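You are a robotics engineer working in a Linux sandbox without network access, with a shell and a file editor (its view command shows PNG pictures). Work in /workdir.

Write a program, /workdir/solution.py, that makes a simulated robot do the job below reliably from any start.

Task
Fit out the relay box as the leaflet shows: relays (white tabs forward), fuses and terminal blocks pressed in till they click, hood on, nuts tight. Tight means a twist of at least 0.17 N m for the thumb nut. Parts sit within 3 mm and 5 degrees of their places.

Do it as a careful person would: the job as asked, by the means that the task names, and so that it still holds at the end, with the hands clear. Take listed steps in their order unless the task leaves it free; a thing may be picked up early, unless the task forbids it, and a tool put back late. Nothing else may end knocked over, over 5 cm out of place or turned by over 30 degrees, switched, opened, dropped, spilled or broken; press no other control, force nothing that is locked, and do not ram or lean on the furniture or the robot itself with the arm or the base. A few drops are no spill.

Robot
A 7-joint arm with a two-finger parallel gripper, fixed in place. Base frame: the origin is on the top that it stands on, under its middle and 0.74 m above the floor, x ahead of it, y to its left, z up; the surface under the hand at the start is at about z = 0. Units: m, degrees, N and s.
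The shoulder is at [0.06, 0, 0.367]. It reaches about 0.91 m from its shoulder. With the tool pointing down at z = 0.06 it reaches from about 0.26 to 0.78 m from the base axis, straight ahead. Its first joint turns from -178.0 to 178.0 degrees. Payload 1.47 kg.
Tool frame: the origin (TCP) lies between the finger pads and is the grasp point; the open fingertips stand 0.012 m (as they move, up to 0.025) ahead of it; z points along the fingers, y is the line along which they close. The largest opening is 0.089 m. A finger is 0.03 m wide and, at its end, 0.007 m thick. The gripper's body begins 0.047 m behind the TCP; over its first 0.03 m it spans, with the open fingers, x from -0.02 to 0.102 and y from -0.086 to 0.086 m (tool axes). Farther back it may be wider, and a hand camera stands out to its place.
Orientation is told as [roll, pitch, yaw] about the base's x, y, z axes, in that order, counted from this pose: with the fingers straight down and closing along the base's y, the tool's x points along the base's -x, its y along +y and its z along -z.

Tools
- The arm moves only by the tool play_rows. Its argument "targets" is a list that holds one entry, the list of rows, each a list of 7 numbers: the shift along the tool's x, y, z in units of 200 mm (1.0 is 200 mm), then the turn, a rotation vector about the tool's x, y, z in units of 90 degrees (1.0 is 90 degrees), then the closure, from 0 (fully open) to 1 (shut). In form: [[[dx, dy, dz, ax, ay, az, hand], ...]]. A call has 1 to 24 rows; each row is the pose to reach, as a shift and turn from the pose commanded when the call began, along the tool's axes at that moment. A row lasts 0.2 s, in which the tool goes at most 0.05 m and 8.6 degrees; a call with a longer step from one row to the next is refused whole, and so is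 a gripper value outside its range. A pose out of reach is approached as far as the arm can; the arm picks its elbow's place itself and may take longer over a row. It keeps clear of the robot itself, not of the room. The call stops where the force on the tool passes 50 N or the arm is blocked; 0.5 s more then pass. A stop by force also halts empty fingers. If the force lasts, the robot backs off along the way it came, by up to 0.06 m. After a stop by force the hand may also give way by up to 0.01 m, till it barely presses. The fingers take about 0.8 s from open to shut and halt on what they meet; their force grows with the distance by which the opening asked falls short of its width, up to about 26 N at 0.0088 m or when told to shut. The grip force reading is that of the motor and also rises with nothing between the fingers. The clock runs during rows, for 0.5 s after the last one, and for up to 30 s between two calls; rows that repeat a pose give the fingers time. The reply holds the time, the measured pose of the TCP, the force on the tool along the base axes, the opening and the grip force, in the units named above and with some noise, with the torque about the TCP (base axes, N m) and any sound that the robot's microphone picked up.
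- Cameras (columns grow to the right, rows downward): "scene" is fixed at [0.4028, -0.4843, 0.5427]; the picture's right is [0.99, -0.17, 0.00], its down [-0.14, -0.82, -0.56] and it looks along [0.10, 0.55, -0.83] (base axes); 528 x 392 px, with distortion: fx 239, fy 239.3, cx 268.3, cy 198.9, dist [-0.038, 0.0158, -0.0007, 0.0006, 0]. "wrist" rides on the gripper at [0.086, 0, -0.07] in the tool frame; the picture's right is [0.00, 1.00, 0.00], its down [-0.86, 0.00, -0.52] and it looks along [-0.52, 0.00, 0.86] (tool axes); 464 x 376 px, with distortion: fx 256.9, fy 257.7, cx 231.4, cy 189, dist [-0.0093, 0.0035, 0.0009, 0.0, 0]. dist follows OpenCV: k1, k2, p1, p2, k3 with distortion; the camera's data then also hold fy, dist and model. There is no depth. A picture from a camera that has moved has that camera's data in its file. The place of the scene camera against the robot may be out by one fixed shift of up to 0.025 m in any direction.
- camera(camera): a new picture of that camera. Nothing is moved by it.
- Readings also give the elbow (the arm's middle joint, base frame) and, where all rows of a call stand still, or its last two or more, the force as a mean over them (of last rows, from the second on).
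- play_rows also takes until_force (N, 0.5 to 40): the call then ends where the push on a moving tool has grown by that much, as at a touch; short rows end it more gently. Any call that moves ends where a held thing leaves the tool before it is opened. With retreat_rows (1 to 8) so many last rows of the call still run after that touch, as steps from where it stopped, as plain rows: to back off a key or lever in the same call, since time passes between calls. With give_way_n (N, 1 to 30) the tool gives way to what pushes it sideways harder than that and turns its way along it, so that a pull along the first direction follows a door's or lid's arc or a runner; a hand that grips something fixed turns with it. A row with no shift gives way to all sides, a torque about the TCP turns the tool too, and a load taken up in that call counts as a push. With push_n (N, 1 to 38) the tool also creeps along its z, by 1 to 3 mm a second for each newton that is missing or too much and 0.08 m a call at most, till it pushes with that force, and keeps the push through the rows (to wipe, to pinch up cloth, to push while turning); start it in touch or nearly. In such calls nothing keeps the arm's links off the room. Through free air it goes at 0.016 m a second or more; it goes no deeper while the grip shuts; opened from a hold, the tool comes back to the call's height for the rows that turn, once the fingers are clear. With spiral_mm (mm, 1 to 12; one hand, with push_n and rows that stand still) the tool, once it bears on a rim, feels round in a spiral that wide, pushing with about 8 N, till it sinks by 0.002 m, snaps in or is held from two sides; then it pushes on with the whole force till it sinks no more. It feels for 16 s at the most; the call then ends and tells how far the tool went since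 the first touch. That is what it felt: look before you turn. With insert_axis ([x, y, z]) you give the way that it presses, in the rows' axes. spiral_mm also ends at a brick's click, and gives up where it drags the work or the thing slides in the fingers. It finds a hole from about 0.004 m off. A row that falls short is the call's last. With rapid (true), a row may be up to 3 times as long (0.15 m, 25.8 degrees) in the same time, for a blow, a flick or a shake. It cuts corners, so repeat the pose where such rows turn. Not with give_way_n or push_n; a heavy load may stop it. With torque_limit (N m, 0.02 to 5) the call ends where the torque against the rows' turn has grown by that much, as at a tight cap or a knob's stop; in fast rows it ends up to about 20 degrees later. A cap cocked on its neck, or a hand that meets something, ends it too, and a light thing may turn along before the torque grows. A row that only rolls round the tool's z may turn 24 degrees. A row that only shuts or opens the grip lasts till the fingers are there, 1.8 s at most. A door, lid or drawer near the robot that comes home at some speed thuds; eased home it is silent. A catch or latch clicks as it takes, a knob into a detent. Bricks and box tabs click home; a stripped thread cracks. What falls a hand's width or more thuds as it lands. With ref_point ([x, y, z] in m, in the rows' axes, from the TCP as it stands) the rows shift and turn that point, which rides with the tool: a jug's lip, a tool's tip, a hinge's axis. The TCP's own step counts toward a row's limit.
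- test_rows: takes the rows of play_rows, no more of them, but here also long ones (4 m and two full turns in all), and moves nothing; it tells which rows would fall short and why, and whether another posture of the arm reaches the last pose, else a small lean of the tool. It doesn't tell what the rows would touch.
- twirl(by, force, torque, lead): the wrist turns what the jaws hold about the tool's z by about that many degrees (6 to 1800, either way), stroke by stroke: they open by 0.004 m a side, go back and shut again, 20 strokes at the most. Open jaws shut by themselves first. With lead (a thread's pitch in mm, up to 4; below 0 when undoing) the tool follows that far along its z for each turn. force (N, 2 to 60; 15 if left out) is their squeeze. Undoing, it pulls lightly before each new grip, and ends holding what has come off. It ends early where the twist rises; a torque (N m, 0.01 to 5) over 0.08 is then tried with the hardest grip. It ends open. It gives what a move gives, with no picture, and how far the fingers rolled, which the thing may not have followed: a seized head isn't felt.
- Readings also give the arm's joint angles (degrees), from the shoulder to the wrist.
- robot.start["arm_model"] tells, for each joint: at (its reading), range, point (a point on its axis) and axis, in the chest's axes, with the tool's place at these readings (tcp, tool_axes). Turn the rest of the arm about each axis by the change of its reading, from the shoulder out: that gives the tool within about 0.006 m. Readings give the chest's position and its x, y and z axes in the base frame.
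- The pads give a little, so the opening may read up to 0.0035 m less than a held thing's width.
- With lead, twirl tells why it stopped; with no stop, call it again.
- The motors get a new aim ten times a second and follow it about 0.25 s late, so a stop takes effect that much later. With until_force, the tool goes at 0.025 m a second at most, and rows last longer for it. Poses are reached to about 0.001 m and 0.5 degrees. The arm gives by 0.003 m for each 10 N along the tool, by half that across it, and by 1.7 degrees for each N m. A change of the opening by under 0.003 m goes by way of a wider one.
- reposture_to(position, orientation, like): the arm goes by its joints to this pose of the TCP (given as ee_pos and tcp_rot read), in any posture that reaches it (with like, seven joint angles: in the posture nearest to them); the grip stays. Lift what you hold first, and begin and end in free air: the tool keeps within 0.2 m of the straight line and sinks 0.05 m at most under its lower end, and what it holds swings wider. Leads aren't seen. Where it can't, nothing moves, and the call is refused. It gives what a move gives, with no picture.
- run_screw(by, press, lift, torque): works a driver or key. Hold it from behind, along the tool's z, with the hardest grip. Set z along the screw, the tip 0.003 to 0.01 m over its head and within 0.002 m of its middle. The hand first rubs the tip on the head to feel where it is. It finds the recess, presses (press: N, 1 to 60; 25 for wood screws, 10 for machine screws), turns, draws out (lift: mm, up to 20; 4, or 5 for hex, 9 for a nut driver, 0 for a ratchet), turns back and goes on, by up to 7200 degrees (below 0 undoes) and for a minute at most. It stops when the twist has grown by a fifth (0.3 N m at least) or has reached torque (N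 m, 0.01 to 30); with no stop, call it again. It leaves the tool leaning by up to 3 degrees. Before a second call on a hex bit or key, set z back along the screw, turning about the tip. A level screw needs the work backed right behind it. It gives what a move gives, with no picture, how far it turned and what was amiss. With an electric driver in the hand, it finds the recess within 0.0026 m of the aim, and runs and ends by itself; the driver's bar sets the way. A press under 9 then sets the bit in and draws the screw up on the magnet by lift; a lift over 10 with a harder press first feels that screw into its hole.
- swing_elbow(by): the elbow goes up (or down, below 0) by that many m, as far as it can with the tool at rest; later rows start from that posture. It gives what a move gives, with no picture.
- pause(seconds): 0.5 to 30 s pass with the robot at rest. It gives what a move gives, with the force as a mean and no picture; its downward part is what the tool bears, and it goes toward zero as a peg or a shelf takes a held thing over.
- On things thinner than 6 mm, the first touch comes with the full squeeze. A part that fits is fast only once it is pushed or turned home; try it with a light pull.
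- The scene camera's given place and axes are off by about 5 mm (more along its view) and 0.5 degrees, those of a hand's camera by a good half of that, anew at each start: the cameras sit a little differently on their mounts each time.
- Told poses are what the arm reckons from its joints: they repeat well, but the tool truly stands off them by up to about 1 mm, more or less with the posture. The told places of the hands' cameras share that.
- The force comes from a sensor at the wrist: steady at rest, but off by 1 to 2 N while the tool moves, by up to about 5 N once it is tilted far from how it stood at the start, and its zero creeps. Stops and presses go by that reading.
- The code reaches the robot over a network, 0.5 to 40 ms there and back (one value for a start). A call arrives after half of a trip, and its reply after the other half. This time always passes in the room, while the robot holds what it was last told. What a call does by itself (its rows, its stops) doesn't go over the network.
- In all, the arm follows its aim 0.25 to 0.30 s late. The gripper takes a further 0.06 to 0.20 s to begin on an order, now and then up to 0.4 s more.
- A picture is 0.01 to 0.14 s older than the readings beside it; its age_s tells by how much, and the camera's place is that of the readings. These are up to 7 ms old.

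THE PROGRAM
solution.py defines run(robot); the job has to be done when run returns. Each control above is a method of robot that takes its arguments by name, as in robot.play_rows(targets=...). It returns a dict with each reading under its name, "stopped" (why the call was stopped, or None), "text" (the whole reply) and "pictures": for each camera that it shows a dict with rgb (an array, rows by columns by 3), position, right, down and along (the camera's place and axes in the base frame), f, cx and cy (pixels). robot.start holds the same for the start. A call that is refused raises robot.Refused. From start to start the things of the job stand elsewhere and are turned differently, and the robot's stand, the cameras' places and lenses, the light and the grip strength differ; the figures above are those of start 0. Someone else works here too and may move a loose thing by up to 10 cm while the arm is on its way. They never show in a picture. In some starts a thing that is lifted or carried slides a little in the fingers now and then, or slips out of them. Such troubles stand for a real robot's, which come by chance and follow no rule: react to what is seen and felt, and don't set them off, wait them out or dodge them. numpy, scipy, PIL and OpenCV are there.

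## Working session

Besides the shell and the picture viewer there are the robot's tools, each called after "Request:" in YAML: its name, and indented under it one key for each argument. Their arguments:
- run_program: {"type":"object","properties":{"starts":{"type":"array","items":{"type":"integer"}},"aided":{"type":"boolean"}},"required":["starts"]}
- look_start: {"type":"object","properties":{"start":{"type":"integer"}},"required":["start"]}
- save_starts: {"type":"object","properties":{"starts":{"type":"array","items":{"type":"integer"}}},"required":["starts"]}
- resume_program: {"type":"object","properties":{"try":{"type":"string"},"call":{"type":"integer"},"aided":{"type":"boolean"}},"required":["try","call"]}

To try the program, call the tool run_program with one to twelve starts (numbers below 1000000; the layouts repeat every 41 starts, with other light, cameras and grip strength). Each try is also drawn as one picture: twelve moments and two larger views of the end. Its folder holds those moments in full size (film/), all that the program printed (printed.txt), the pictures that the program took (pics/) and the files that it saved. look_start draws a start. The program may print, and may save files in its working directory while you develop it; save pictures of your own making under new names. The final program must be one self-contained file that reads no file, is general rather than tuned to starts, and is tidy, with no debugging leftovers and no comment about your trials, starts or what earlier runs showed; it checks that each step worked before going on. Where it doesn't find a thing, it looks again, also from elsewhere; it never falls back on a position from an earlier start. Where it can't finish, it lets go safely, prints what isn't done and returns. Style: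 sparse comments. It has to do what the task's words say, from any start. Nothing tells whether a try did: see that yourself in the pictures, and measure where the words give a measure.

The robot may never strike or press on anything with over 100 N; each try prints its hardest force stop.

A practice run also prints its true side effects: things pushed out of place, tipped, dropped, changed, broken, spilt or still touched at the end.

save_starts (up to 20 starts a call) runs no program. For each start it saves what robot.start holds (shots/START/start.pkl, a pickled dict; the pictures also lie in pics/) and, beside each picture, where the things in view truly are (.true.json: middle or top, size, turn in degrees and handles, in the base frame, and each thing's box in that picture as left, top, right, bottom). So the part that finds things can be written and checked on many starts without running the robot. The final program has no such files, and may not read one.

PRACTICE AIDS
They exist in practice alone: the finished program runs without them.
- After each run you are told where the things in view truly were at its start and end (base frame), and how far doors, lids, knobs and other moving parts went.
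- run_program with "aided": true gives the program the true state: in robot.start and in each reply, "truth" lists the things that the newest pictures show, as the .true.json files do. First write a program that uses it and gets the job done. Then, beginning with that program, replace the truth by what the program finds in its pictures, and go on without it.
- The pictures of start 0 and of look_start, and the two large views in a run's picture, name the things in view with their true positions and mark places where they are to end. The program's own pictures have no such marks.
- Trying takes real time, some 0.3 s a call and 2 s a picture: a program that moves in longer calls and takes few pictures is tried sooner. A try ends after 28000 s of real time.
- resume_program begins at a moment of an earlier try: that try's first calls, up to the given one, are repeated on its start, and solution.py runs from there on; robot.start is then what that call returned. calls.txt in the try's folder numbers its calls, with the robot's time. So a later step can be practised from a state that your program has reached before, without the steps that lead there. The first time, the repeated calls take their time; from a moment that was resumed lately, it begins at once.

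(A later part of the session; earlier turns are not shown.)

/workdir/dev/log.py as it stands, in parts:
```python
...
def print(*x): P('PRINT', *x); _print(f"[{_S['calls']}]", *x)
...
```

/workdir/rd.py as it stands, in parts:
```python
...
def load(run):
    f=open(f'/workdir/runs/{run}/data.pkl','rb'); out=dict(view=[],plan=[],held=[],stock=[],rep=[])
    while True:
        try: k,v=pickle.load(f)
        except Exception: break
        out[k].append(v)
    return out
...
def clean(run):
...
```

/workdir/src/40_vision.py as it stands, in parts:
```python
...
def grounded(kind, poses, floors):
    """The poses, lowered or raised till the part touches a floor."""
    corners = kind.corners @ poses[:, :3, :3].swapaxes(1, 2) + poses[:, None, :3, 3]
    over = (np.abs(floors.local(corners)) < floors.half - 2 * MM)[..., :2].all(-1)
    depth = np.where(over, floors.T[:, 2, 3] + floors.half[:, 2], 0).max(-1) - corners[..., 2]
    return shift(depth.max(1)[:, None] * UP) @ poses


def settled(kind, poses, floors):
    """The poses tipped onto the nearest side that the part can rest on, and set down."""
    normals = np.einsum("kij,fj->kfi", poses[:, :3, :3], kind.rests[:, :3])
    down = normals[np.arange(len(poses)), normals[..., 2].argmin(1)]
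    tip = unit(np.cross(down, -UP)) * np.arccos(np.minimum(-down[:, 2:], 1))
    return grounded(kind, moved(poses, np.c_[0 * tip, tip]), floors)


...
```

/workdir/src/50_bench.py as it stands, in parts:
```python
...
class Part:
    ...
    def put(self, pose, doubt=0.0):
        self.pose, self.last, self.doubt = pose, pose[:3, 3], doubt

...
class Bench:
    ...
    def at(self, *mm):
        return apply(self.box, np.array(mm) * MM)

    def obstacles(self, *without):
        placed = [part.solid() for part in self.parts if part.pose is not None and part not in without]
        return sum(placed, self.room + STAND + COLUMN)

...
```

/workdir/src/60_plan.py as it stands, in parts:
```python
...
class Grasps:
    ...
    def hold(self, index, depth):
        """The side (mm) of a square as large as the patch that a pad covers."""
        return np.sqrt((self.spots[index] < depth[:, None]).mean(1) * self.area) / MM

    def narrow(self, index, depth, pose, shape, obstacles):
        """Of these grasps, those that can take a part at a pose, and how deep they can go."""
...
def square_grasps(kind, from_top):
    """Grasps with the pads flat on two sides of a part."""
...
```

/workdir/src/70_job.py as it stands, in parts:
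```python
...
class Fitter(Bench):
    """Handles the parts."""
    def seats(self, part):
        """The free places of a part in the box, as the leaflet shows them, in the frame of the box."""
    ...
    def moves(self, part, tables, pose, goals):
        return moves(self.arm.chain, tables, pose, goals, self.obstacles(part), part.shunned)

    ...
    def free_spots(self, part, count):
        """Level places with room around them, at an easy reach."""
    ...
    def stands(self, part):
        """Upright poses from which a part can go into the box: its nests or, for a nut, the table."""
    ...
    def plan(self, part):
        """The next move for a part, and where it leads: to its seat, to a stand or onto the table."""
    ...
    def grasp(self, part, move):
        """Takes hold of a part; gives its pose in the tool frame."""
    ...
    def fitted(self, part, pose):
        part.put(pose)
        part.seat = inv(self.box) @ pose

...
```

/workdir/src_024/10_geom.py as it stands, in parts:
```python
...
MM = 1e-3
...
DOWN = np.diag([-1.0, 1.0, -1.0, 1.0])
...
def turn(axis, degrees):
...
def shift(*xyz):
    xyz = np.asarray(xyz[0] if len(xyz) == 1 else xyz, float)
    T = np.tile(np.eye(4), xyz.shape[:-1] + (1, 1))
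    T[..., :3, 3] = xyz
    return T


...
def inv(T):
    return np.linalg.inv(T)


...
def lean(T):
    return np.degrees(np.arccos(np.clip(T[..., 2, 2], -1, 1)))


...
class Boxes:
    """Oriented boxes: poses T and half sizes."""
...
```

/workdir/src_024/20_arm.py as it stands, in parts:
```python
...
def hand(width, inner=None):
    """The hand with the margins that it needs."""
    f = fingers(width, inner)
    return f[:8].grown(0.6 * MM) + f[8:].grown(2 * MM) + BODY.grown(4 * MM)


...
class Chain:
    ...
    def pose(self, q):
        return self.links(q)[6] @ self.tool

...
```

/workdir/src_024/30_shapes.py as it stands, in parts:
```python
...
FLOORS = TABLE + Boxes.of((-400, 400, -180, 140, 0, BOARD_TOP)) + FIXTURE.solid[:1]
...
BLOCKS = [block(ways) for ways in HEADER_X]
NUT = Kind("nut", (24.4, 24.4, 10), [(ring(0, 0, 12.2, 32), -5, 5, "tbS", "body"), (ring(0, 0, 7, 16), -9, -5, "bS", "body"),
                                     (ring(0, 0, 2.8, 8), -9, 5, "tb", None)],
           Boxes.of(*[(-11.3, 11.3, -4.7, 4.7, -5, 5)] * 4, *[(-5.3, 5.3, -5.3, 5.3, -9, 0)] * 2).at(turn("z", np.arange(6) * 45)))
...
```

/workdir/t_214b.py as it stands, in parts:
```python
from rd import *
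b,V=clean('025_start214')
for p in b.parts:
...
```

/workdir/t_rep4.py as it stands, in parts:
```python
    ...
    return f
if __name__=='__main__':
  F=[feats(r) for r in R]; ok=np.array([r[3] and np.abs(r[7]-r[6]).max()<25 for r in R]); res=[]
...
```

```bash
cd /workdir; cat src/20_arm.py
```

```text
# ---------------------------------------------------------------- the robot

WIDEST = 0.0887
BACK = 0.04
CEILING = 0.45
STAND = Boxes.of((-175, 140, -130, 220, 68, 102), (-115, 115, -50, 50, 0, 70), (-50, 50, -115, 115, 0, 70),
                 (-90, 90, -90, 90, 0, 70), (-130, -60, 138, 208, 100, 1400))
LOW = Boxes.of((-2000, 2000, -2000, 2000, -100, 38))
COLUMN = Boxes.of((5, 115, -55, 55, 100, 300), (-5, 125, -65, 65, 100, 115), (-15, 135, -75, 75, 300, 420))
BODY = (Boxes.of((-23, 23, -58, 58, -80, -47), (-31, 31, -57, 57, -120, -80), (-40, 40, -58, 55, -200, -120),
                 (-64, -30, -19, 19, -129, -88), (30, 85, -7, 7, -135, -95))
        + Boxes.of((-16, 16, -17, 17, -32, 1)).at(shift(0.086, 0, -0.07) @ turn("y", -31)))


def fingertip(width):
    """How far the fingertips stand ahead of the TCP at this opening."""
    return np.sqrt(0.055 ** 2 - (width / 2 - 0.009) ** 2) - 0.030


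def fingers(width, inner=None):
    """Both fingers (pads first), swept from the opening `inner` to `width`."""
    a, b, z = (width if inner is None else inner) / 2 / MM, width / 2 / MM, fingertip(width) / MM
    return Boxes.of(*[(-x, x, s * a, s * (b + thick), z - back, z - front)
                      for x, thick, front, back in ((15.5, 6.6, 0, 9), (15.5, 9.5, 9, 44), (10.5, 14, 9, 24),
                                                    (10.5, 15.5, 24, 44), (18, 21, 42, 56), (18, 38, 54, 66),
                                                    (12, 54, 62, 92))
                      for s in (-1, 1)])


def hand(width, inner=None):
    """The hand with the margins that it needs."""
    f = fingers(width, inner)
    return f[:8].grown(0.6 * MM) + f[8:].grown(2 * MM) + BODY.grown(4 * MM)


def backed(tool, way=BACK):
    return tool @ shift(0, 0, -way)


def raised(tool, way=BACK):
    return shift(0, 0, way) @ tool


def lifted(tool):
    return shift(unit(UP - tool[:3, 2]) * BACK) @ tool


def strays(poses, aside, under):
    """Whether poses go this far from the line between their ends, or this far under the lower end."""
    p, a, b = poses[:, :3, 3], poses[0, :3, 3], poses[-1, :3, 3]
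    foot = a + np.clip((p - a) @ (b - a) / (norm(b - a) ** 2 + 1e-9), 0, 1)[:, None] * (b - a)
    return norm(p - foot).max() > aside or p[:, 2].min() < min(a[2], b[2]) - under


class Chain:
    """Kinematics of the arm, whose axes run z, y, z, y, z, y, z when it stands straight up."""

    def __init__(self, model, chest):
        points, axes = np.array(model["point"]), unit(np.array(model["axis"]))
        tool = shift(model["tcp"])
        tool[:3, :3] = np.array(model["tool_axes"]).T
        for i in range(6, -1, -1):
            back = about(points[i], nudge(np.r_[0, 0, 0, -axes[i] * np.radians(model["at"][i])]))
            points[i + 1:] = apply(back, points[i + 1:])
            tool = back @ tool
        tool[:3, :3] = np.round(tool[:3, :3])
        self.points, self.tool = points + chest, shift(chest) @ tool
        self.range = np.array(model["range"])

    def links(self, q):
        T, out = np.eye(4), []
        for i, axis in enumerate("zyzyzyz"):
            T = T @ about(self.points[i], turn(axis, q[..., i]))
            out.append(T)
        return out

    def pose(self, q):
        return self.links(q)[6] @ self.tool

    def ease(self, q):
        """How far postures are from singular ones: the least singular value of the Jacobian."""
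        links, columns = self.links(q), []
        tcp = (links[6] @ self.tool)[..., :3, 3]
        for T, point, axis in zip(links, self.points, (2, 1, 2, 1, 2, 1, 2)):
            lever = tcp - T[..., :3, :3] @ point - T[..., :3, 3]
            columns.append(np.concatenate([np.cross(T[..., :3, axis], lever), 0.1 * T[..., :3, axis]], -1))
        return np.linalg.svd(np.stack(columns, -1), compute_uv=False)[..., -1]

    def gap(self, q, obstacles):
        """Clearance of the forearm and wrist from the obstacles, and of the hand from the upper arm."""
        L, P = self.links(q), self.points
        at = lambda i, p: L[i][..., :3, :3] @ p + L[i][..., :3, 3]
        side = np.array([0, 0.04, 0])
        balls = [(at(3, P[3]), 0.095), (at(5, P[5] + side), 0.055), (at(5, P[5] - side), 0.055),
                 (at(5, P[6]), 0.048), (at(5, P[6] - 0.06 * UP), 0.05), (at(5, P[6] - 0.11 * UP), 0.05)]
        balls += [(at(3, P[4] - d * UP), 0.058) for d in (0.07, 0.14, 0.21, 0.28)]
        gap = np.min([obstacles.distance(c).min(-1) - r for c, r in balls], 0)
        for p, r in (((0.097, 0, -0.088), 0.025), ((0, 0, -0.1), 0.06), ((0, 0, -0.01), 0.04)):
            c = at(6, apply(self.tool, p))
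            for u in (0.3, 0.6, 0.9):
                gap = np.minimum(gap, norm(c - at(2, P[1] + u * (P[3] - P[1]))) - r - 0.065)
            for d in (0.08, 0.16, 0.24):
                gap = np.minimum(gap, norm(c - at(3, P[4] - d * UP)) - r - 0.055)
        return gap

    def postures(self, poses):
        """All elbow-out solutions over a grid of the last joint, and what each costs."""
        S, E, W, F = self.points[[1, 3, 5, 6]]
        q7 = np.tile(np.arange(-170, 171, 4.0), 2)
        flip = np.arange(len(q7)) >= len(q7) / 2
        L6 = (poses @ inv(self.tool))[:, None] @ about(F, turn("z", -q7))
        d = L6[..., :3, :3] @ W + L6[..., :3, 3] - S
        a, b = E - S, W - E
        cos = (norm(d) ** 2 - a @ a - b @ b) / (2 * norm(a) * norm(b))
        straight = np.degrees(np.arctan2(a[0], a[2]) - np.arctan2(b[0], b[2]))
        q4 = straight + np.degrees(np.arccos(np.clip(cos, -1, 1)))
        back = turn("y", -q4)[..., :3, :3]
        v = back @ a + b
        y6 = L6[..., :3, 1]
        sin = -(d * y6).sum(-1) / v[..., 0]
        q5 = np.degrees(np.arcsin(np.clip(sin, -1, 1)))
        q5 = np.where(flip, (360 - q5) % 360 - 180, q5)
        R5 = turn("z", q5)[..., :3, :3]

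        def frame(u, w):
            u, n = unit(u), unit(np.cross(u, w))
            return np.stack([u, n, np.cross(u, n)], -1)
        R4 = frame(d, y6) @ frame(v, R5[..., 1]).swapaxes(-1, -2)
        R6, R3 = (R4 @ R5).swapaxes(-1, -2) @ L6[..., :3, :3], R4 @ back
        q6 = np.degrees(np.arctan2(R6[..., 0, 2], R6[..., 2, 2]))
        s = np.where(R3[..., 2, 0] > 0, -1, 1)
        q1 = heading(s[..., None] * R3[..., 2])
        q3 = np.degrees(np.arctan2(s * R3[..., 2, 1], -s * R3[..., 2, 0]))
        q = np.stack([q1, s * lean(R3), q3, q4, q5, q6, q7 + 0 * q1], -1)
        room = np.minimum(q - self.range[:, 0], self.range[:, 1] - q)
        elbow = (R3 @ a) * [1, 1, 0]
        aside = np.abs(np.cross(unit(d * [1, 1, 0]), elbow)[..., 2])
        cost = ((aside / 0.12) ** 2 + (np.maximum(20 - room, 0) ** 2).sum(-1) / 150 + (q5 / 130) ** 2
                + (np.maximum(straight + 25 - q4, 0) / 10) ** 2 + (np.maximum(np.abs(q6) - 105, 0) / 15) ** 2
                + np.maximum(0.1 - (R3 @ a)[..., 2], 0) * 20 + (np.maximum(45 - np.hypot(np.abs(q5) - 90, q6), 0) / 25) ** 2)
        good = (np.abs(sin) <= 1) & (q4 > straight + 7) & (cos > -1) & (room.min(-1) > 1.5)
        return q, np.where(good, cost, np.inf)

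    def solve(self, poses, near=0, pull=0):
        """The best posture for each pose, and its cost (inf where there is none); `pull` draws the joints to `near`."""
        poses = np.reshape(poses, (-1, 4, 4))
        near = np.broadcast_to(near, (len(poses), 7))
        best, costs = np.zeros((len(poses), 7)), np.zeros(len(poses))
        for i in range(0, len(poses), 200):
            q, cost = self.postures(poses[i:i + 200])
            way = np.abs(q - near[i:i + 200, None]) * pull
            cost = cost + way.max(-1) / 120 + way.sum(-1) / 400
            pick = np.arange(len(q)), cost.argmin(1)
            best[i:i + 200], costs[i:i + 200] = q[pick], cost[pick]
        return best, costs


class Arm:
    """Motion. Keeps the commanded pose, since rows count from it."""

    def __init__(self, robot):
        self.robot, self.heard = robot, ""
        self.chain = Chain(robot.start["arm_model"], np.array(robot.start["chest position"]))
        self.read(robot.start)
        self.aim = self.pose.copy()
        self.closure = float(np.clip(1 - self.width / WIDEST, 0, 1))
        self.load, self.dice = Boxes.of(), np.random.default_rng(0)

    def read(self, reply):
        self.reply = reply
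        self.pose = shift(reply["ee_pos"])
        self.pose[:3, :3] = Rotation.from_euler("xyz", reply["tcp_rot"], degrees=True).as_matrix() @ DOWN[:3, :3]
        self.joints = np.array(reply["joint angles"], float)
        self.width = reply["gripper_width"]
        self.stopped = reply["stopped"]
        self.heard += str(reply.get("heard") or "")

    def call(self, name, **arguments):
        try:
            self.read(getattr(self.robot, name)(**arguments))
        except self.robot.Refused as refusal:
            raise Trouble(f"{name} was refused: {refusal}") from None

    def rows(self, poses):
        steps = offset(self.aim, np.array(poses)) / np.repeat([0.2, np.pi / 2], 3)
        return [[[*map(float, step), self.closure] for step in steps]]

    def play(self, poses, **options):
        start = self.aim
        self.call("play_rows", targets=self.rows(poses), **options)
        way, angle = apart(self.pose, poses[-1])
        if self.stopped and "row's line" in self.stopped:
            line = np.concatenate([start[None], between(start, poses[-1], 400)])
            self.aim = line[np.argmin(apart(line, self.pose)[0] + 1e-4 * apart(line, self.pose)[1])]
        elif self.stopped or "push_n" in options or "give_way_n" in options or way > 0.004 or angle > 2:
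            self.aim = self.pose.copy()
        else:
            self.aim = poses[-1].copy()

    def line(self, goal, step=0.03, settle=0, **options):
        """Goes straight; tells whether it arrived."""
        way, angle = apart(self.aim, goal)
        poses = [*between(self.aim, goal, int(max(way / step, angle / 7.5)) + 1)] + [goal] * settle
        for i in range(0, len(poses), 24):
            self.play(poses[i:i + 24], **options)
            if self.stopped or apart(self.aim, poses[i:i + 24][-1])[0] > 0.004:
                return False
        way, angle = apart(self.pose, goal)
        return way < 0.003 and angle < 2

    def grip(self, width):
        closure = float(np.clip(1 - width / WIDEST, 0, 1))
        if closure != self.closure:
            self.closure = closure
            self.play([self.aim])

    def swing(self, pose, q):
        """Goes by the joints, in stages over which the tool keeps near a straight way; tells whether it arrived."""
        path = np.linspace(self.joints, q, 41)
        curve = np.concatenate([self.chain.pose(path[:-1]), pose[None]])

        def straight(T):
            up = T[:, 2, :3]
            tipped = norm(up - unit(np.linspace(up[0], up[-1], len(T)))).max() > np.radians(9)
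            return not strays(T, 0.17, 0.04) and not (tipped and len(self.load.T))

        self.stopped, i = None, 0
        while i < 40:
            i = next((j for j in range(40, i, -1) if straight(curve[i:j + 1])), i + 1)
            rpy = Rotation.from_matrix((curve[i] @ DOWN)[:3, :3]).as_euler("xyz", degrees=True)
            try:
                self.call("reposture_to", position=curve[i, :3, 3].tolist(), orientation=rpy.tolist(), like=path[i].tolist())
            except Trouble:
                return False
            arrived = not self.stopped and apart(self.pose, curve[i])[0] < 0.004
            self.aim = (curve[i] if arrived else self.pose).copy()
            if not arrived or i < 40 and np.abs(self.joints - path[i]).max() > 25:
                return False
        return True

    def outline(self):
        return hand(self.width) + self.load

    def gates(self, pose, q, obstacles, need, arm_need):
        """The pose itself, and poses in free air from which a straight move leads to it; each with its posture."""
        chain, shape = self.chain, self.outline()
        found, outward = [(pose, q)], unit((pose[:3, 3] - chain.points[0]) * [1, 1, 0])
        ways = ((0.13, 0), (0.18, 0), (0.15, 0.07), (0.24, 0), (0.22, 0.12), (0.08, 0.12), (0.32, 0.04), (0.2, -0.1))
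        shifted = [shift(away * outward + max(height - pose[2, 3], 0) * UP) @ pose for height, away in ways]
        bent = [chain.pose(q + [0, shoulder, 0, elbow, 0, 0, 0]) for shoulder, elbow in ((-15, 0), (0, -15), (-15, -15), (0, -30))]
        for T in shifted[:3] + [backed(pose, 0.06)] + bent + shifted[3:]:
            (near,), (cost,) = chain.solve(T, q, 20)
            if (apart(T, pose)[0] > 0.01 and -MM < T[2, 3] - pose[2, 3] < max(0.35 - pose[2, 3], MM) and cost < 35
                    and chain.gap(near, obstacles) > arm_need and shape.gap(between(pose, T, 10), obstacles, 0.02).min() > need):
                found.append((T, near))
        return found

    def detours(self, start, end):
        """Postures in free air, strewn about the way between two others; those on short ways first."""
        chain, share = self.chain, self.dice.uniform(0.1, 0.9, (1500, 1))
        q = start + share * (end - start)
        bearing = heading(chain.pose(q[::3])[:, :3, 3] - chain.points[0])
        q[::3, :6] = np.c_[bearing, np.tile([0, 0, 120, 0, 55], (len(bearing), 1))]
        q += self.dice.normal(size=q.shape) * [15, 20, 20, 25, 25, 45, 10] * self.dice.uniform(0.2, 1.3, share.shape)
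        height = chain.pose(q)[:, 2, 3]
        q = q[(q > chain.range[:, 0] + 10).all(1) & (q < chain.range[:, 1] - 10).all(1) & (height > 0.12) & (height < CEILING)]
        return q[np.argsort(norm(q - start) + norm(q - end))]

    def route(self, goal, posture, obstacles, refused, underway):
        """Legs (pose, posture or None for a straight one) that keep clear of the obstacles.

        With a load the arm refuses to pass singular postures, so the way then keeps off them if it can.
        """
        chain, shape = self.chain, self.outline()
        room = shape.gap([self.aim, goal], obstacles, 0.02).min()
        need = min(room / 2, room - MM)
        arm_need = min(0.01, chain.gap(np.array([self.joints, posture]), obstacles).min() - 0.005)
        top = max(CEILING, self.aim[2, 3], goal[2, 3]) + 0.03

        def sweeps(q0, q1, ease):
            q = np.linspace(q0, q1, int(np.abs(q1 - q0).max() / 3) + 3)
            T = chain.pose(q)
            return (not any(np.abs(np.r_[q0, q1] - pair).max() < 12 for pair in refused)
                    and T[:, 2, 3].max() < top and not strays(T, 0.35, 0.04) and (not ease or chain.ease(q).min() > ease)
                    and chain.gap(q, obstacles).min() > arm_need and shape.gap(T, obstacles + LOW, 0.02).min() > max(need, 0.012))

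        def link(via, paths, ease):
            """The nearest of the paths that can go on to a posture, with that leg added."""
            for path in sorted(paths, key=lambda path: norm(path[-1][1] - via) + 25 * len(path))[:4]:
                if sweeps(path[-1][1], via, ease):
                    return path + [(chain.pose(via), via)]

        way, angle = apart(self.aim, goal)
        if angle < 40 and way < 0.2 and np.abs(posture - self.joints).max() < 45 and not refused:
            if shape.gap(between(self.aim, goal, 12), obstacles, 0.02).min() > need:
                return [(goal, None)]
        exits, entries = (self.gates(*end, obstacles, need, arm_need) for end in ((self.aim, self.joints), (goal, posture)))
        (akin,), (cost,) = chain.solve(goal, self.joints, 4)
        if len(self.load.T) and abs(akin[4] - posture[4]) > 60 and cost < 12 and chain.gap(akin, obstacles) > 0.04:
            entries += self.gates(goal, akin, obstacles, need, arm_need)
        for ease, starts in product((0.017, 0.012, 0) if len(self.load.T) else (0,), [exits[:1]] * underway + [exits]):
            heads, tails = ([[gate] for gate in gates if sweeps(gate[1], gate[1], ease)] for gates in (starts, entries))
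            order = sorted(product(range(len(heads)), range(len(tails))), key=sum)
            path = next((heads[i] + tails[j] for i, j in order if sweeps(heads[i][0][1], tails[j][0][1], ease)), None)
            for via in self.detours(self.joints, posture)[:500] if heads and tails and not path else ():
                head, tail = (link(via, paths, ease) for paths in (heads, tails)) if sweeps(via, via, ease) else (None, None)
                if head and tail:
                    path = head + tail[-2::-1]
                    break
                heads, tails = heads + [head] * bool(head), tails + [tail] * bool(tail)
            if path:
                return [(path[0][0], None)] * (path[0][0] is not self.aim) + path[1:] + [(goal, None)] * (path[-1][0] is not goal)
        raise Trouble("no clear way")

    def travel(self, goal, posture, obstacles):
        """Goes through free air to a pose. After a straight leg it plans anew, since the arm then picks its posture."""
        refused = []
        for attempt in range(12):
            legs = self.route(goal, posture, obstacles, refused, attempt > 1)
            for count, (pose, q) in enumerate(legs, 1):
                pair = np.zeros(14) if q is None else np.r_[self.joints, q]
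                arrived = self.line(pose, 0.04, settle=1) if q is None else self.swing(pose, q)
                if self.stopped:
                    raise (Mishap if "left the tool" in self.stopped else Trouble)(self.stopped)
                if arrived and count == len(legs):
                    return
                refused += [pair, np.roll(pair, 7)] * (not arrived)
                if q is None or not arrived:
                    break
            if len(refused) > 10:
                break
        raise Trouble("no clear way")
```

```bash
cd /workdir; export OMP_NUM_THREADS=1 OPENBLAS_NUM_THREADS=1; cat > t_214c.py <<'E'
from rd import *
import os
def state():
    if not os.path.exists('/tmp/214s.pkl'):
        b,V=clean('025_start214')
        pickle.dump((b.box,b.camera,b.grey,b.room.T,b.room.half,b.clutter.T,b.clutter.half),open('/tmp/214s.pkl','wb'))
    class R: start=pickle.load(open('/workdir/shots/9/start.pkl','rb'))
    b=Fitter(R); s=pickle.load(open('/tmp/214s.pkl','rb')); b.box,b.camera,b.grey=s[:3]; b.room=Boxes(*s[3:5]); b.clutter=Boxes(*s[5:])
    for p in b.parts:
        if p.kind is NUT: continue
        if p.colour=='green': p.kind=[k for k in BLOCKS if all(q.kind is not k or q.seat is None for q in b.parts)][0]
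        b.fitted(p,b.box@b.seats(p)[0])
    return b,[p for p in b.parts if p.kind is NUT][0]
if __name__=='__main__':
    b,nut=state(); kind=NUT
    nut.put(shift(.5,.02,.005)@turn('x',180)@turn('z',7),.0005)
    floors=FLOORS.at(b.box); part=nut; self=b
    places = np.array([shift(spot) @ turn("z", yaw) for spot in self.free_spots(part, 2) for yaw in range(0, 360, 45)])
    sides = [turn("y", 90), turn("y", -90)]
    rests = settled(kind, np.concatenate([places @ side for side in sides]), floors)
    print(rests[0].round(4),rests[16].round(4))
    sq=square_grasps(kind,False); g=sq[0]; sh=hand(g.width+.008,g.width)
    i,d=g.narrow(np.arange(len(g.way)),g.deepest,nut.pose,sh,b.obstacles(nut)); print(len(i), np.unique(lean(nut.pose@g.at(i,d)@DOWN).round()))
    i2,d2=g.narrow(i,d,rests[0],sh,b.obstacles(nut)); print(len(i2))
    ms=list(islice(b.moves(nut,sq,nut.pose,rests),5)); print([m.cost for m in ms])
    st=b.stands(nut); print(len(st))
    for m in ms[:3]:
        o=next(b.moves(nut,sq,settled(kind,m.goal[None],floors)[0],st),None); print(m.goal[:3,2],o and o.cost)
E
python t_214c.py; cat a.txt
```

```text
[[ 0.    0.    1.    0.5 ]
 [ 0.1   1.   -0.    0.02]
 [-1.    0.1   0.    0.01]
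 [ 0.    0.    0.    1.  ]] [[ 0.   -0.   -1.    0.5 ]
 [-0.1   1.   -0.    0.02]
 [ 1.    0.1   0.    0.01]
 [ 0.    0.    0.    1.  ]]
632 [ 0. 10. 20. 30. 40. 50. 60.]
0
[]
24
020_start100 60s n16 T15 
020_start104 48s n15 T15 
020_start111 63s n15 T15 
020_start112 60s n15 T15 
```

```bash
cd /workdir; export OMP_NUM_THREADS=1 OPENBLAS_NUM_THREADS=1; ls dev runs | tr '\n' ' ' | cut -c1-3000; cat build.sh; cat dev/log.py; cat > t_flip.py <<'E'
from t_214c import *
b,nut=state(); kind=NUT
floors=FLOORS.at(b.box); part=nut; self=b
sq=square_grasps(kind,False); st=None
for name,pose in (('rim',grounded(kind,(shift(.5,.02,.005)@turn('z',20)@turn('x',90))[None],floors)[0]),('cone',settled(kind,(shift(.5,.02,.005)@turn('z',20)@turn('x',40))[None],floors)[0])):
    nut.put(pose,.0005); t=time.time(); m,w=b.plan(nut); print(name,lean(pose),w,m.cost,lean(m.goal),'leans',lean(pose@m.grasp@DOWN),lean(m.goal@m.grasp@DOWN),inv(m.grasp)[:3,3]*1e3,time.time()-t)
nut.put(shift(.5,.02,.005)@turn('x',180)@turn('z',7),.0005)
places = np.array([shift(spot) @ turn("z", yaw) for spot in self.free_spots(part, 2) for yaw in range(0, 360, 45)])
for phi in (60,70):
  for h in (4,6,8,10,12):
    rests=shift(0,0,h*MM)@grounded(kind,places@turn('y',phi),floors)
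    t=time.time(); m=next(b.moves(nut,sq,nut.pose,rests),None)
    print(phi,h,m and (m.cost,lean(nut.pose@m.grasp@DOWN),lean(m.goal@m.grasp@DOWN),inv(m.grasp)[:3,3]*1e3),time.time()-t)
E
python t_flip.py
```

```text
dev: collect.py exp.py lid.py log.py repost.py  runs: 002_start1 005_start0 006_start0 006_start10 006_start3 007_start0 008_start0 009_start0 009_start22 009_start6 010_start10 010_start11 010_start19 010_start2 010_start21 010_start27 010_start28 010_start31 010_start34 010_start38 010_start6 010_start9 011_start0 011_start7 012_start0 012_start10 012_start6 012_start7 013_start0 013_start7 014_start0 014_start7 015_start0 016_start42 016_start43 016_start45 016_start46 016_start47 016_start49 017_start41 017_start44 017_start48 017_start50 017_start51 017_start52 017_start56 017_start60 017_start62 017_start64 017_start67 017_start68 018_start53 018_start54 018_start55 018_start57 018_start69 018_start72 018_start73 018_start74 018_start75 018_start78 018_start79 018_start97 019_start58 019_start59 019_start61 019_start63 019_start65 019_start66 019_start70 019_start71 019_start76 019_start77 019_start80 019_start81 020_start100 020_start102 020_start104 020_start106 020_start111 020_start112 020_start117 020_start118 020_start121 020_start122 020_start96 020_start99 024_start164 024_start169 024_start172 024_start175 024_start178 024_start184 024_start188 024_start193 024_start197 024_start198 024_start200 024_start201 025_start206 025_start207 025_start208 025_start209 025_start211 025_start212 025_start214 025_start215 025_start216 025_start217 025_start218 025_start241 
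#!/bin/bash
# build.sh [dev file ...] : concatenates the sources (and dev add-ons) into solution.py
cd /workdir && cat src/[0-9]*.py "$@" > solution.py && python -m py_compile solution.py && wc -l solution.py


# ---- dev logging
import pickle as _pk, time as _tm, traceback as _tb, sys as _sys
np.set_printoptions(precision=1, suppress=True, linewidth=220)
_LOG = open('log.txt', 'w'); _DATA = open('data.pkl', 'wb'); _S = dict(n=0, calls=0, t=0, b=None)
_print = print
def P(*x): _print(f"[{_S['calls']} {_S['t']:.0f}s]", *x, file=_LOG, flush=True)
def print(*x): P('PRINT', *x); _print(f"[{_S['calls']}]", *x)
def _six(A, B): return motion(A, B) * np.repeat([1e3, 180 / np.pi], 3)
def _inbox(T):
    b = _S['b']
    return (apply(inv(b.box), T[:3, 3]) * 1e3) if b.box is not None else T[:3, 3] * 1e3
class _Robot:
    def __init__(s, r): s.r = r; s.start = r.start; s.Refused = r.Refused
    def __getattr__(s, name):
        def f(**a):
            _S['calls'] += 1; _a = _S['b'].arm; _rep = dict(q0=_a.joints.copy(), like=a.get('like'), held=len(_a.load.T), call=_S['calls'])
            try: o = getattr(s.r, name)(**a)
            except s.r.Refused as e: P('REFUSED', name, e, _S['b'].arm.joints, np.array(a.get('like', []))); _pk.dump(('rep', _rep), _DATA); raise
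            _S['t'] = o.get('time_s', _S['t'])
            if name == 'reposture_to': _pk.dump(('rep', dict(_rep, q1=np.array(o['joint angles']))), _DATA)
            if name == 'camera':
                p = o['pictures']['wrist']; b = _S['b']; who = [f.name for f in _tb.extract_stack()[-5:-1]]
                _pk.dump(('view', dict({k: v for k, v in p.items() if k != 'rgb'}, png=cv2.imencode('.png', p['rgb'])[1].tobytes(), tool=b.arm.pose.copy(), width=b.arm.width, n=_S['n'], call=_S['calls'], who=who, truth=o.get('truth'), camera=b.camera, box=b.box, grey=b.grey)), _DATA); _DATA.flush()
                P('  pic', _S['n'], who[-3:]); _S['n'] += 1
            elif name == 'test_rows': 'every row' in o['text'] or P('  test', o['text'][:200].replace('\n', ' '), _S['b'].arm.joints)
            else:
                opts = {k: v for k, v in a.items() if k not in ('targets', 'position', 'orientation', 'like', 'insert_axis')}
                if opts or o['stopped'] or o.get('heard'):
                    T = shift(o['ee_pos'])
                    P('    ', name, opts, _inbox(T), 'F', np.array(o['ft_force']), 'w%.1f' % (o['gripper_width'] * 1e3), (o['stopped'] or '')[:300 if name == 'twirl' else 75], o.get('heard') or '', o.get('the tool went since the first touch') or '', [o.get('fingers rolled'), o.get('strokes')] if name == 'twirl' else '')
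            return o
        return f
def _wrap(cls, name, after):
    old = getattr(cls, name)
    def f(self, *a, **k):
        r = old(self, *a, **k); after(self, r, *a); return r
    setattr(cls, name, f)
def _state(b): return [(p.colour, p.kind.name, p.pose, p.doubt, p.seat) for p in b.parts]
_wrap(Bench, 'take_stock', lambda b, r, *a: [P('stock', p, *(() if p.pose is None else (_inbox(p.pose), 'lean %.0f' % lean(p.pose)))) for p in b.parts] + [_pk.dump(('stock', dict(box=b.box, camera=b.camera, grey=b.grey, parts=_state(b), model=b.robot.start['arm_model'], room=(b.room.T, b.room.half), clutter=(b.clutter.T, b.clutter.half))), _DATA)])
_wrap(Bench, 'locate', lambda b, r, p, v, c: b.box is not None and _S['n'] > 9 and P('  locate', p.colour, r[1].name, 'q%.2f' % r[0], _inbox(r[2]), 'lean %.0f' % lean(r[2]), len(v), 'from %.0f' % (1e3 * norm(c - r[2][:3, 3]))))
_wrap(Bench, 'shown', lambda b, r, p, v, T: (len(v) == 1 or (r is not None and r < .3)) and P('  shown', p, r if r is None else round(r, 2), 's%.2f' % support(v, p.kind.shape, T)[0], _six(p.pose, T)))
def _plan(b, r, p):
    m = r[0]; _pk.dump(('plan', dict(call=_S['calls'], part=b.parts.index(p), parts=_state(b), box=b.box)), _DATA)
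    P('PLAN', p, r[1], 'c%.0f w%.0f+%.0f tilt %.0f/%.0f' % (m.cost, m.width * 1e3, (m.opening - m.width) * 1e3, lean(p.pose @ m.grasp @ DOWN), lean(m.goal @ m.grasp @ DOWN)), _inbox(p.pose), '->', _inbox(m.goal))
_wrap(Fitter, 'plan', _plan)
_planned = Fitter.plan
def _tryplan(b, p):
    try: return _planned(b, p)
    except Trouble: _pk.dump(('plan', dict(call=_S['calls'], part=b.parts.index(p), parts=_state(b), box=b.box)), _DATA); raise
Fitter.plan = _tryplan
_wrap(Fitter, 'take', lambda b, r, p, m: P('  took w%.1f' % (b.arm.width * 1e3), _six(inv(m.grasp), r)))
def _hand(b, r, p, held):
    _pk.dump(('held', dict(n=_S['n'] - 1, colour=p.colour, kind=p.kind.name, prior=held, found=r)), _DATA)
    P('  in hand', _six(held, r), 'w%.1f' % (b.arm.width * 1e3))
_wrap(Fitter, 'in_hand', _hand)
_wrap(Fitter, 'proud', lambda b, r, goal, held: P('  proud %.1f' % (r * 1e3), 'off', _six(inv(b.box) @ goal, inv(b.box) @ b.arm.pose @ held)))
def _swing(a, r, pose, q):
    if not r or np.abs(a.joints - q).max() > 45: P('  swing', r, a.joints.round(), q.round())
_wrap(Arm, 'swing', _swing)
_init = Bench.__init__
def _new(self, robot): _S['b'] = self; _init(self, robot)
Bench.__init__ = _new
_run = run
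def run(robot):
    try: _run(_Robot(robot))
    except Exception: P(_tb.format_exc()); _print(_tb.format_exc()[-500:])
    P('END cpu %.0f' % _tm.process_time(), [str(p) for p in _S['b'].parts if p.seat is None]); _DATA.close()
rim 90.0 stand 10.942483926950839 0.0 leans 30.000000000000004 59.99999999999999 [-6.   -0.   25.46] 0.45828890800476074
cone 37.70232844558514 seat 7.335385173896431 0.05497709031047622 leans 37.70232844558514 0.05497709031047622 [ 9.   -0.   20.66] 0.20001959800720215
60 4 None 0.3316946029663086
60 6 None 0.26142406463623047
60 8 None 0.2538764476776123
60 10 None 0.25362515449523926
60 12 None 0.26114726066589355
70 4 None 0.22192716598510742
70 6 None 0.352628231048584
70 8 None 0.2875070571899414
70 10 None 0.2893362045288086
70 12 None 0.2706303596496582
```

```bash
cd /workdir; export OMP_NUM_THREADS=1 OPENBLAS_NUM_THREADS=1; cat > t_flip.py <<'E'
from t_214c import *
b,nut=state(); kind=NUT
floors=FLOORS.at(b.box); part=nut; self=b
sq=square_grasps(kind,False); g=sq[0]; sh=hand(g.width+.008,g.width)
nut.put(shift(.5,.02,.005)@turn('x',180)@turn('z',7),.0005)
i,d=g.narrow(np.arange(len(g.way)),g.deepest,nut.pose,sh,b.obstacles(nut))
L=lean(nut.pose@g.at(i,d)@DOWN).round()
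for l in np.unique(L):
    print(l,sorted(set((round(s*1e3),round(x*1e3,1),round(h,1)) for s,x,h in zip(g.side[i][L==l],d[L==l],g.hold(i,d)[L==l]))))
places = np.array([shift(spot) @ turn("z", yaw) for spot in self.free_spots(part, 2) for yaw in range(0, 360, 45)])
for phi in (60,70,80,90,100,110):
  for h in (2,4,6,8,10,12,14,16,18):
    rests=shift(0,0,h*MM)@grounded(kind,places@turn('y',phi),floors)
    t=time.time(); m=next(b.moves(nut,sq,nut.pose,rests),None)
    if m: print(phi,h,m and (m.cost,lean(nut.pose@m.grasp@DOWN),lean(m.goal@m.grasp@DOWN),inv(m.grasp)[:3,3]*1e3),time.time()-t); break
E
python t_flip.py; cat a.txt
```

```text
0.0 [(-12, np.float64(4.2), np.float64(13.6)), (-9, np.float64(4.2), np.float64(13.6)), (-6, np.float64(4.2), np.float64(13.6)), (-3, np.float64(4.2), np.float64(13.6)), (0, np.float64(4.2), np.float64(13.6)), (3, np.float64(4.2), np.float64(13.6)), (6, np.float64(4.2), np.float64(13.6)), (9, np.float64(4.2), np.float64(13.6)), (12, np.float64(4.2), np.float64(13.6))]
10.0 [(-12, np.float64(-0.9), np.float64(9.0)), (-12, np.float64(-0.5), np.float64(9.5)), (-12, np.float64(3.6), np.float64(13.1)), (-9, np.float64(-0.1), np.float64(10.0)), (-9, np.float64(3.1), np.float64(12.7)), (-6, np.float64(0.4), np.float64(10.4)), (-6, np.float64(2.7), np.float64(12.4)), (-3, np.float64(0.9), np.float64(10.8)), (-3, np.float64(1.8), np.float64(11.6)), (0, np.float64(1.3), np.float64(11.2)), (3, np.float64(0.9), np.float64(10.8)), (3, np.float64(1.8), np.float64(11.6)), (6, np.float64(0.4), np.float64(10.4)), (6, np.float64(2.7), np.float64(12.4)), (9, np.float64(-0.1), np.float64(10.0)), (9, np.float64(3.1), np.float64(12.7)), (12, np.float64(-0.9), np.float64(9.0)), (12, np.float64(-0.5), np.float64(9.5)), (12, np.float64(3.6), np.float64(13.1))]
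20.0 [(-12, np.float64(2.7), np.float64(12.4)), (-12, np.float64(3.2), np.float64(12.7)), (-9, np.float64(1.8), np.float64(11.7)), (-6, np.float64(0.9), np.float64(11.0)), (-3, np.float64(-2.7), np.float64(6.6)), (-3, np.float64(-0.4), np.float64(9.6)), (0, np.float64(-1.3), np.float64(8.5)), (3, np.float64(-2.7), np.float64(6.6)), (3, np.float64(-0.4), np.float64(9.6)), (6, np.float64(0.9), np.float64(11.0)), (9, np.float64(1.8), np.float64(11.7)), (12, np.float64(2.7), np.float64(12.4)), (12, np.float64(3.2), np.float64(12.7))]
30.0 [(-12, np.float64(2.3), np.float64(12.1)), (-12, np.float64(2.7), np.float64(12.5)), (-9, np.float64(0.6), np.float64(10.6)), (-9, np.float64(1.0), np.float64(11.1)), (-6, np.float64(-1.2), np.float64(8.6)), (-6, np.float64(-0.7), np.float64(9.1)), (-3, np.float64(-2.5), np.float64(6.6)), (3, np.float64(-2.5), np.float64(6.6)), (6, np.float64(-1.2), np.float64(8.6)), (6, np.float64(-0.7), np.float64(9.1)), (9, np.float64(0.6), np.float64(10.6)), (9, np.float64(1.0), np.float64(11.1)), (12, np.float64(2.3), np.float64(12.1)), (12, np.float64(2.7), np.float64(12.5))]
40.0 [(-12, np.float64(2.2), np.float64(12.1)), (-9, np.float64(-0.6), np.float64(9.3)), (-9, np.float64(-0.2), np.float64(9.8)), (9, np.float64(-0.6), np.float64(9.3)), (9, np.float64(-0.2), np.float64(9.8)), (12, np.float64(2.2), np.float64(12.1))]
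50.0 [(9, np.float64(-1.8), np.float64(6.6)), (12, np.float64(1.7), np.float64(11.8))]
60.0 [(12, np.float64(1.9), np.float64(12.0))]
80 6 (np.float64(14.249299929784387), np.float64(60.00000000000001), np.float64(39.99999999999999), array([-12. ,   0. ,  24.7])) 0.4909684658050537
90 2 (np.float64(15.634527638608727), np.float64(60.00000000000001), np.float64(29.999999999999993), array([-12.  ,   0.  ,  25.53])) 0.46567392349243164
100 2 (np.float64(8.310722189823984), np.float64(50.0), np.float64(30.000000000000004), array([-12.  ,   0.  ,  24.73])) 0.24737930297851562
110 2 (np.float64(7.310625801351043), np.float64(50.0), np.float64(19.999999999999993), array([-12.  ,   0.  ,  23.17])) 0.38250017166137695
020_start100 60s n16 T15 
020_start104 48s n15 T15 
020_start111 63s n15 T15 
020_start112 60s n15 T15 
020_start117 51s n16 T15 
020_start118 48s n15 T15 
020_start121 42s n16 T15 
020_start122 39s n15 T15 
020_start96 48s n19 T15 | white fuse e36 [  -6.23 -180.71   21.54]
020_start99 46s n16 T15 
```

```bash
cd /workdir; export OMP_NUM_THREADS=1 OPENBLAS_NUM_THREADS=1; cat > t_flip.py <<'E'
from t_214c import *
b,nut=state(); kind=NUT
floors=FLOORS.at(b.box); part=nut; self=b
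sq=square_grasps(kind,False)
nut.put(shift(.5,.02,.005)@turn('x',180)@turn('z',7),.0005)
places = np.array([shift(spot) @ turn("z", yaw) for spot in self.free_spots(part, 2) for yaw in range(0, 360, 45)])
for phi in (90,100,110):
  for h in (0,1,2,3):
    rests=shift(0,0,h*MM)@grounded(kind,places@turn('y',phi),floors)
    t=time.time(); m=next(b.moves(nut,sq,nut.pose,rests),None)
    if m: print(phi,h,m and (m.cost,lean(nut.pose@m.grasp@DOWN),lean(m.goal@m.grasp@DOWN),inv(m.grasp)[:3,3]*1e3),time.time()-t)
E
python t_flip.py; cat dev/lid.py; grep -h "PLAN black nut" runs/0*/log.txt | grep -v " seat " | cut -c1-160 | head -30; cat sub.py
```

```text
90 2 (np.float64(15.634527638608727), np.float64(60.00000000000001), np.float64(29.999999999999993), array([-12.  ,   0.  ,  25.53])) 0.32033491134643555
90 3 (np.float64(14.078273995943558), np.float64(60.00000000000001), np.float64(29.999999999999993), array([-12.  ,   0.  ,  24.28])) 0.49698781967163086
100 0 (np.float64(11.891421840032496), np.float64(50.0), np.float64(30.000000000000004), array([-9.  ,  0.  , 26.74])) 0.1508338451385498
100 1 (np.float64(9.728628326373476), np.float64(50.0), np.float64(30.000000000000004), array([-12.  ,   0.  ,  25.85])) 0.22748064994812012
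100 2 (np.float64(8.310722189823984), np.float64(50.0), np.float64(30.000000000000004), array([-12.  ,   0.  ,  24.73])) 0.19506406784057617
100 3 (np.float64(7.577584380817762), np.float64(50.0), np.float64(30.000000000000004), array([-12.  ,   0.  ,  23.61])) 0.2358090877532959
110 0 (np.float64(7.304491887494182), np.float64(50.0), np.float64(19.999999999999993), array([-12.  ,   0.  ,  23.17])) 0.3257315158843994
110 1 (np.float64(7.307556270116345), np.float64(50.0), np.float64(19.999999999999993), array([-12.  ,   0.  ,  23.17])) 0.3437182903289795
110 2 (np.float64(7.310625801351043), np.float64(50.0), np.float64(19.999999999999993), array([-12.  ,   0.  ,  23.17])) 0.349794864654541
110 3 (np.float64(7.024907439542069), np.float64(40.000000000000014), np.float64(29.999999999999993), array([-12.  ,   0.  ,  23.21])) 0.29758715629577637

def _lid(self):
    self.find_fixture()
    for kinds in ([HOOD], [NUT]):
        for part in [part for part in self.parts if part.kind in kinds]:
            self.install(part)
Fitter.work = _lid
[448 847s] PLAN black nut stand c9 w24+8 tilt 40/40 [-170.1 -174.6   17.3] -> [ 260.  -260.     8.9]
[572 902s] PLAN black nut stand c9 w24+8 tilt 12/40 [-140.8 -188.5   12.6] -> [ 200. -260.    9.]
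[509 821s] PLAN black nut stand c7 w24+8 tilt 21/30 [-124.3 -188.9   10.7] -> [ 100.  -340.     8.9]
[453 732s] PLAN black nut stand c15 w24+8 tilt 30/60 [   9.6 -195.7   12.7] -> [ 160.  -260.     9.1]
[507 842s] PLAN black nut stand c9 w24+8 tilt 13/50 [-143.8 -189.1   12.1] -> [ 100. -340.    9.]
[564 936s] PLAN black nut stand c7 w24+8 tilt 24/30 [-125.1 -192.5   10.2] -> [ 120.  -240.     8.9]
[524 853s] PLAN black nut stand c7 w24+8 tilt 40/40 [ -94.9 -225.7    9.5] -> [ 200.  -340.     9.4]
[700 1321s] PLAN black nut anyhow c13 w24+8 tilt 24/24 [-84.6  72.2  39. ] -> [ 160.  -260.    12.5]
[712 1342s] PLAN black nut anyhow c12 w24+8 tilt 24/24 [-91.7  72.6  38.9] -> [ 160.  -260.    12.5]
[724 1365s] PLAN black nut anyhow c12 w25+8 tilt 6/6 [-85.8  73.8  38.4] -> [ 160.  -260.    12.5]
[786 1278s] PLAN black nut anyhow c7 w14+8 tilt 0/0 [162.1 -97.   20.7] -> [ 160.  -260.    12.1]
[806 1320s] PLAN black nut anyhow c5 w14+8 tilt 0/0 [ 160.5 -259.5   12. ] -> [ 160.  -260.    12.1]
[825 1354s] PLAN black nut table c5 w24+8 tilt 11/11 [ 161.  -259.9   11.9] -> [ 160.  -260.    12.1]
[847 1393s] PLAN black nut anyhow c6 w14+8 tilt 6/6 [ 160.3 -255.8   12.1] -> [ 160.  -260.    12.1]
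[869 1433s] PLAN black nut anyhow c6 w14+8 tilt 0/0 [ 160.  -259.8   12.2] -> [ 160.  -260.    12.1]
[890 1473s] PLAN black nut table c5 w24+8 tilt 21/21 [ 159.8 -259.7   11.7] -> [ 160.  -260.    12.1]
[911 1510s] PLAN black nut stand c12 w24+8 tilt 30/60 [ 159.  -259.4   12.2] -> [ 160. -260.    9.]
[413 696s] PLAN black nut stand c7 w24+8 tilt 10/10 [-235.3  -66.9   16.9] -> [  60.  -340.     9.2]
[496 831s] PLAN black nut stand c6 w24+8 tilt 20/20 [-159.  -112.7   17.5] -> [ 100.  -340.     9.3]
[525 888s] PLAN black nut stand c8 w24+8 tilt 26/30 [-125.5 -192.6   10.4] -> [-280.    40.    17.2]
def sub(f,a,b):
    f=f if '/' in f else [p for p in __import__('glob').glob('/workdir/src/'+f+'*')][0]
    s=open(f).read(); assert s.count(a)==1,(f,a,s.count(a)); open(f,'w').write(s.replace(a,b))
def swap(f,a,b,new):
    f=[p for p in __import__('glob').glob('/workdir/src/'+f+'*')][0]
    s=open(f).read(); i=s.index(a); j=s.index(b,i) if b else len(s); open(f,'w').write(s[:i]+new+s[j:])
```

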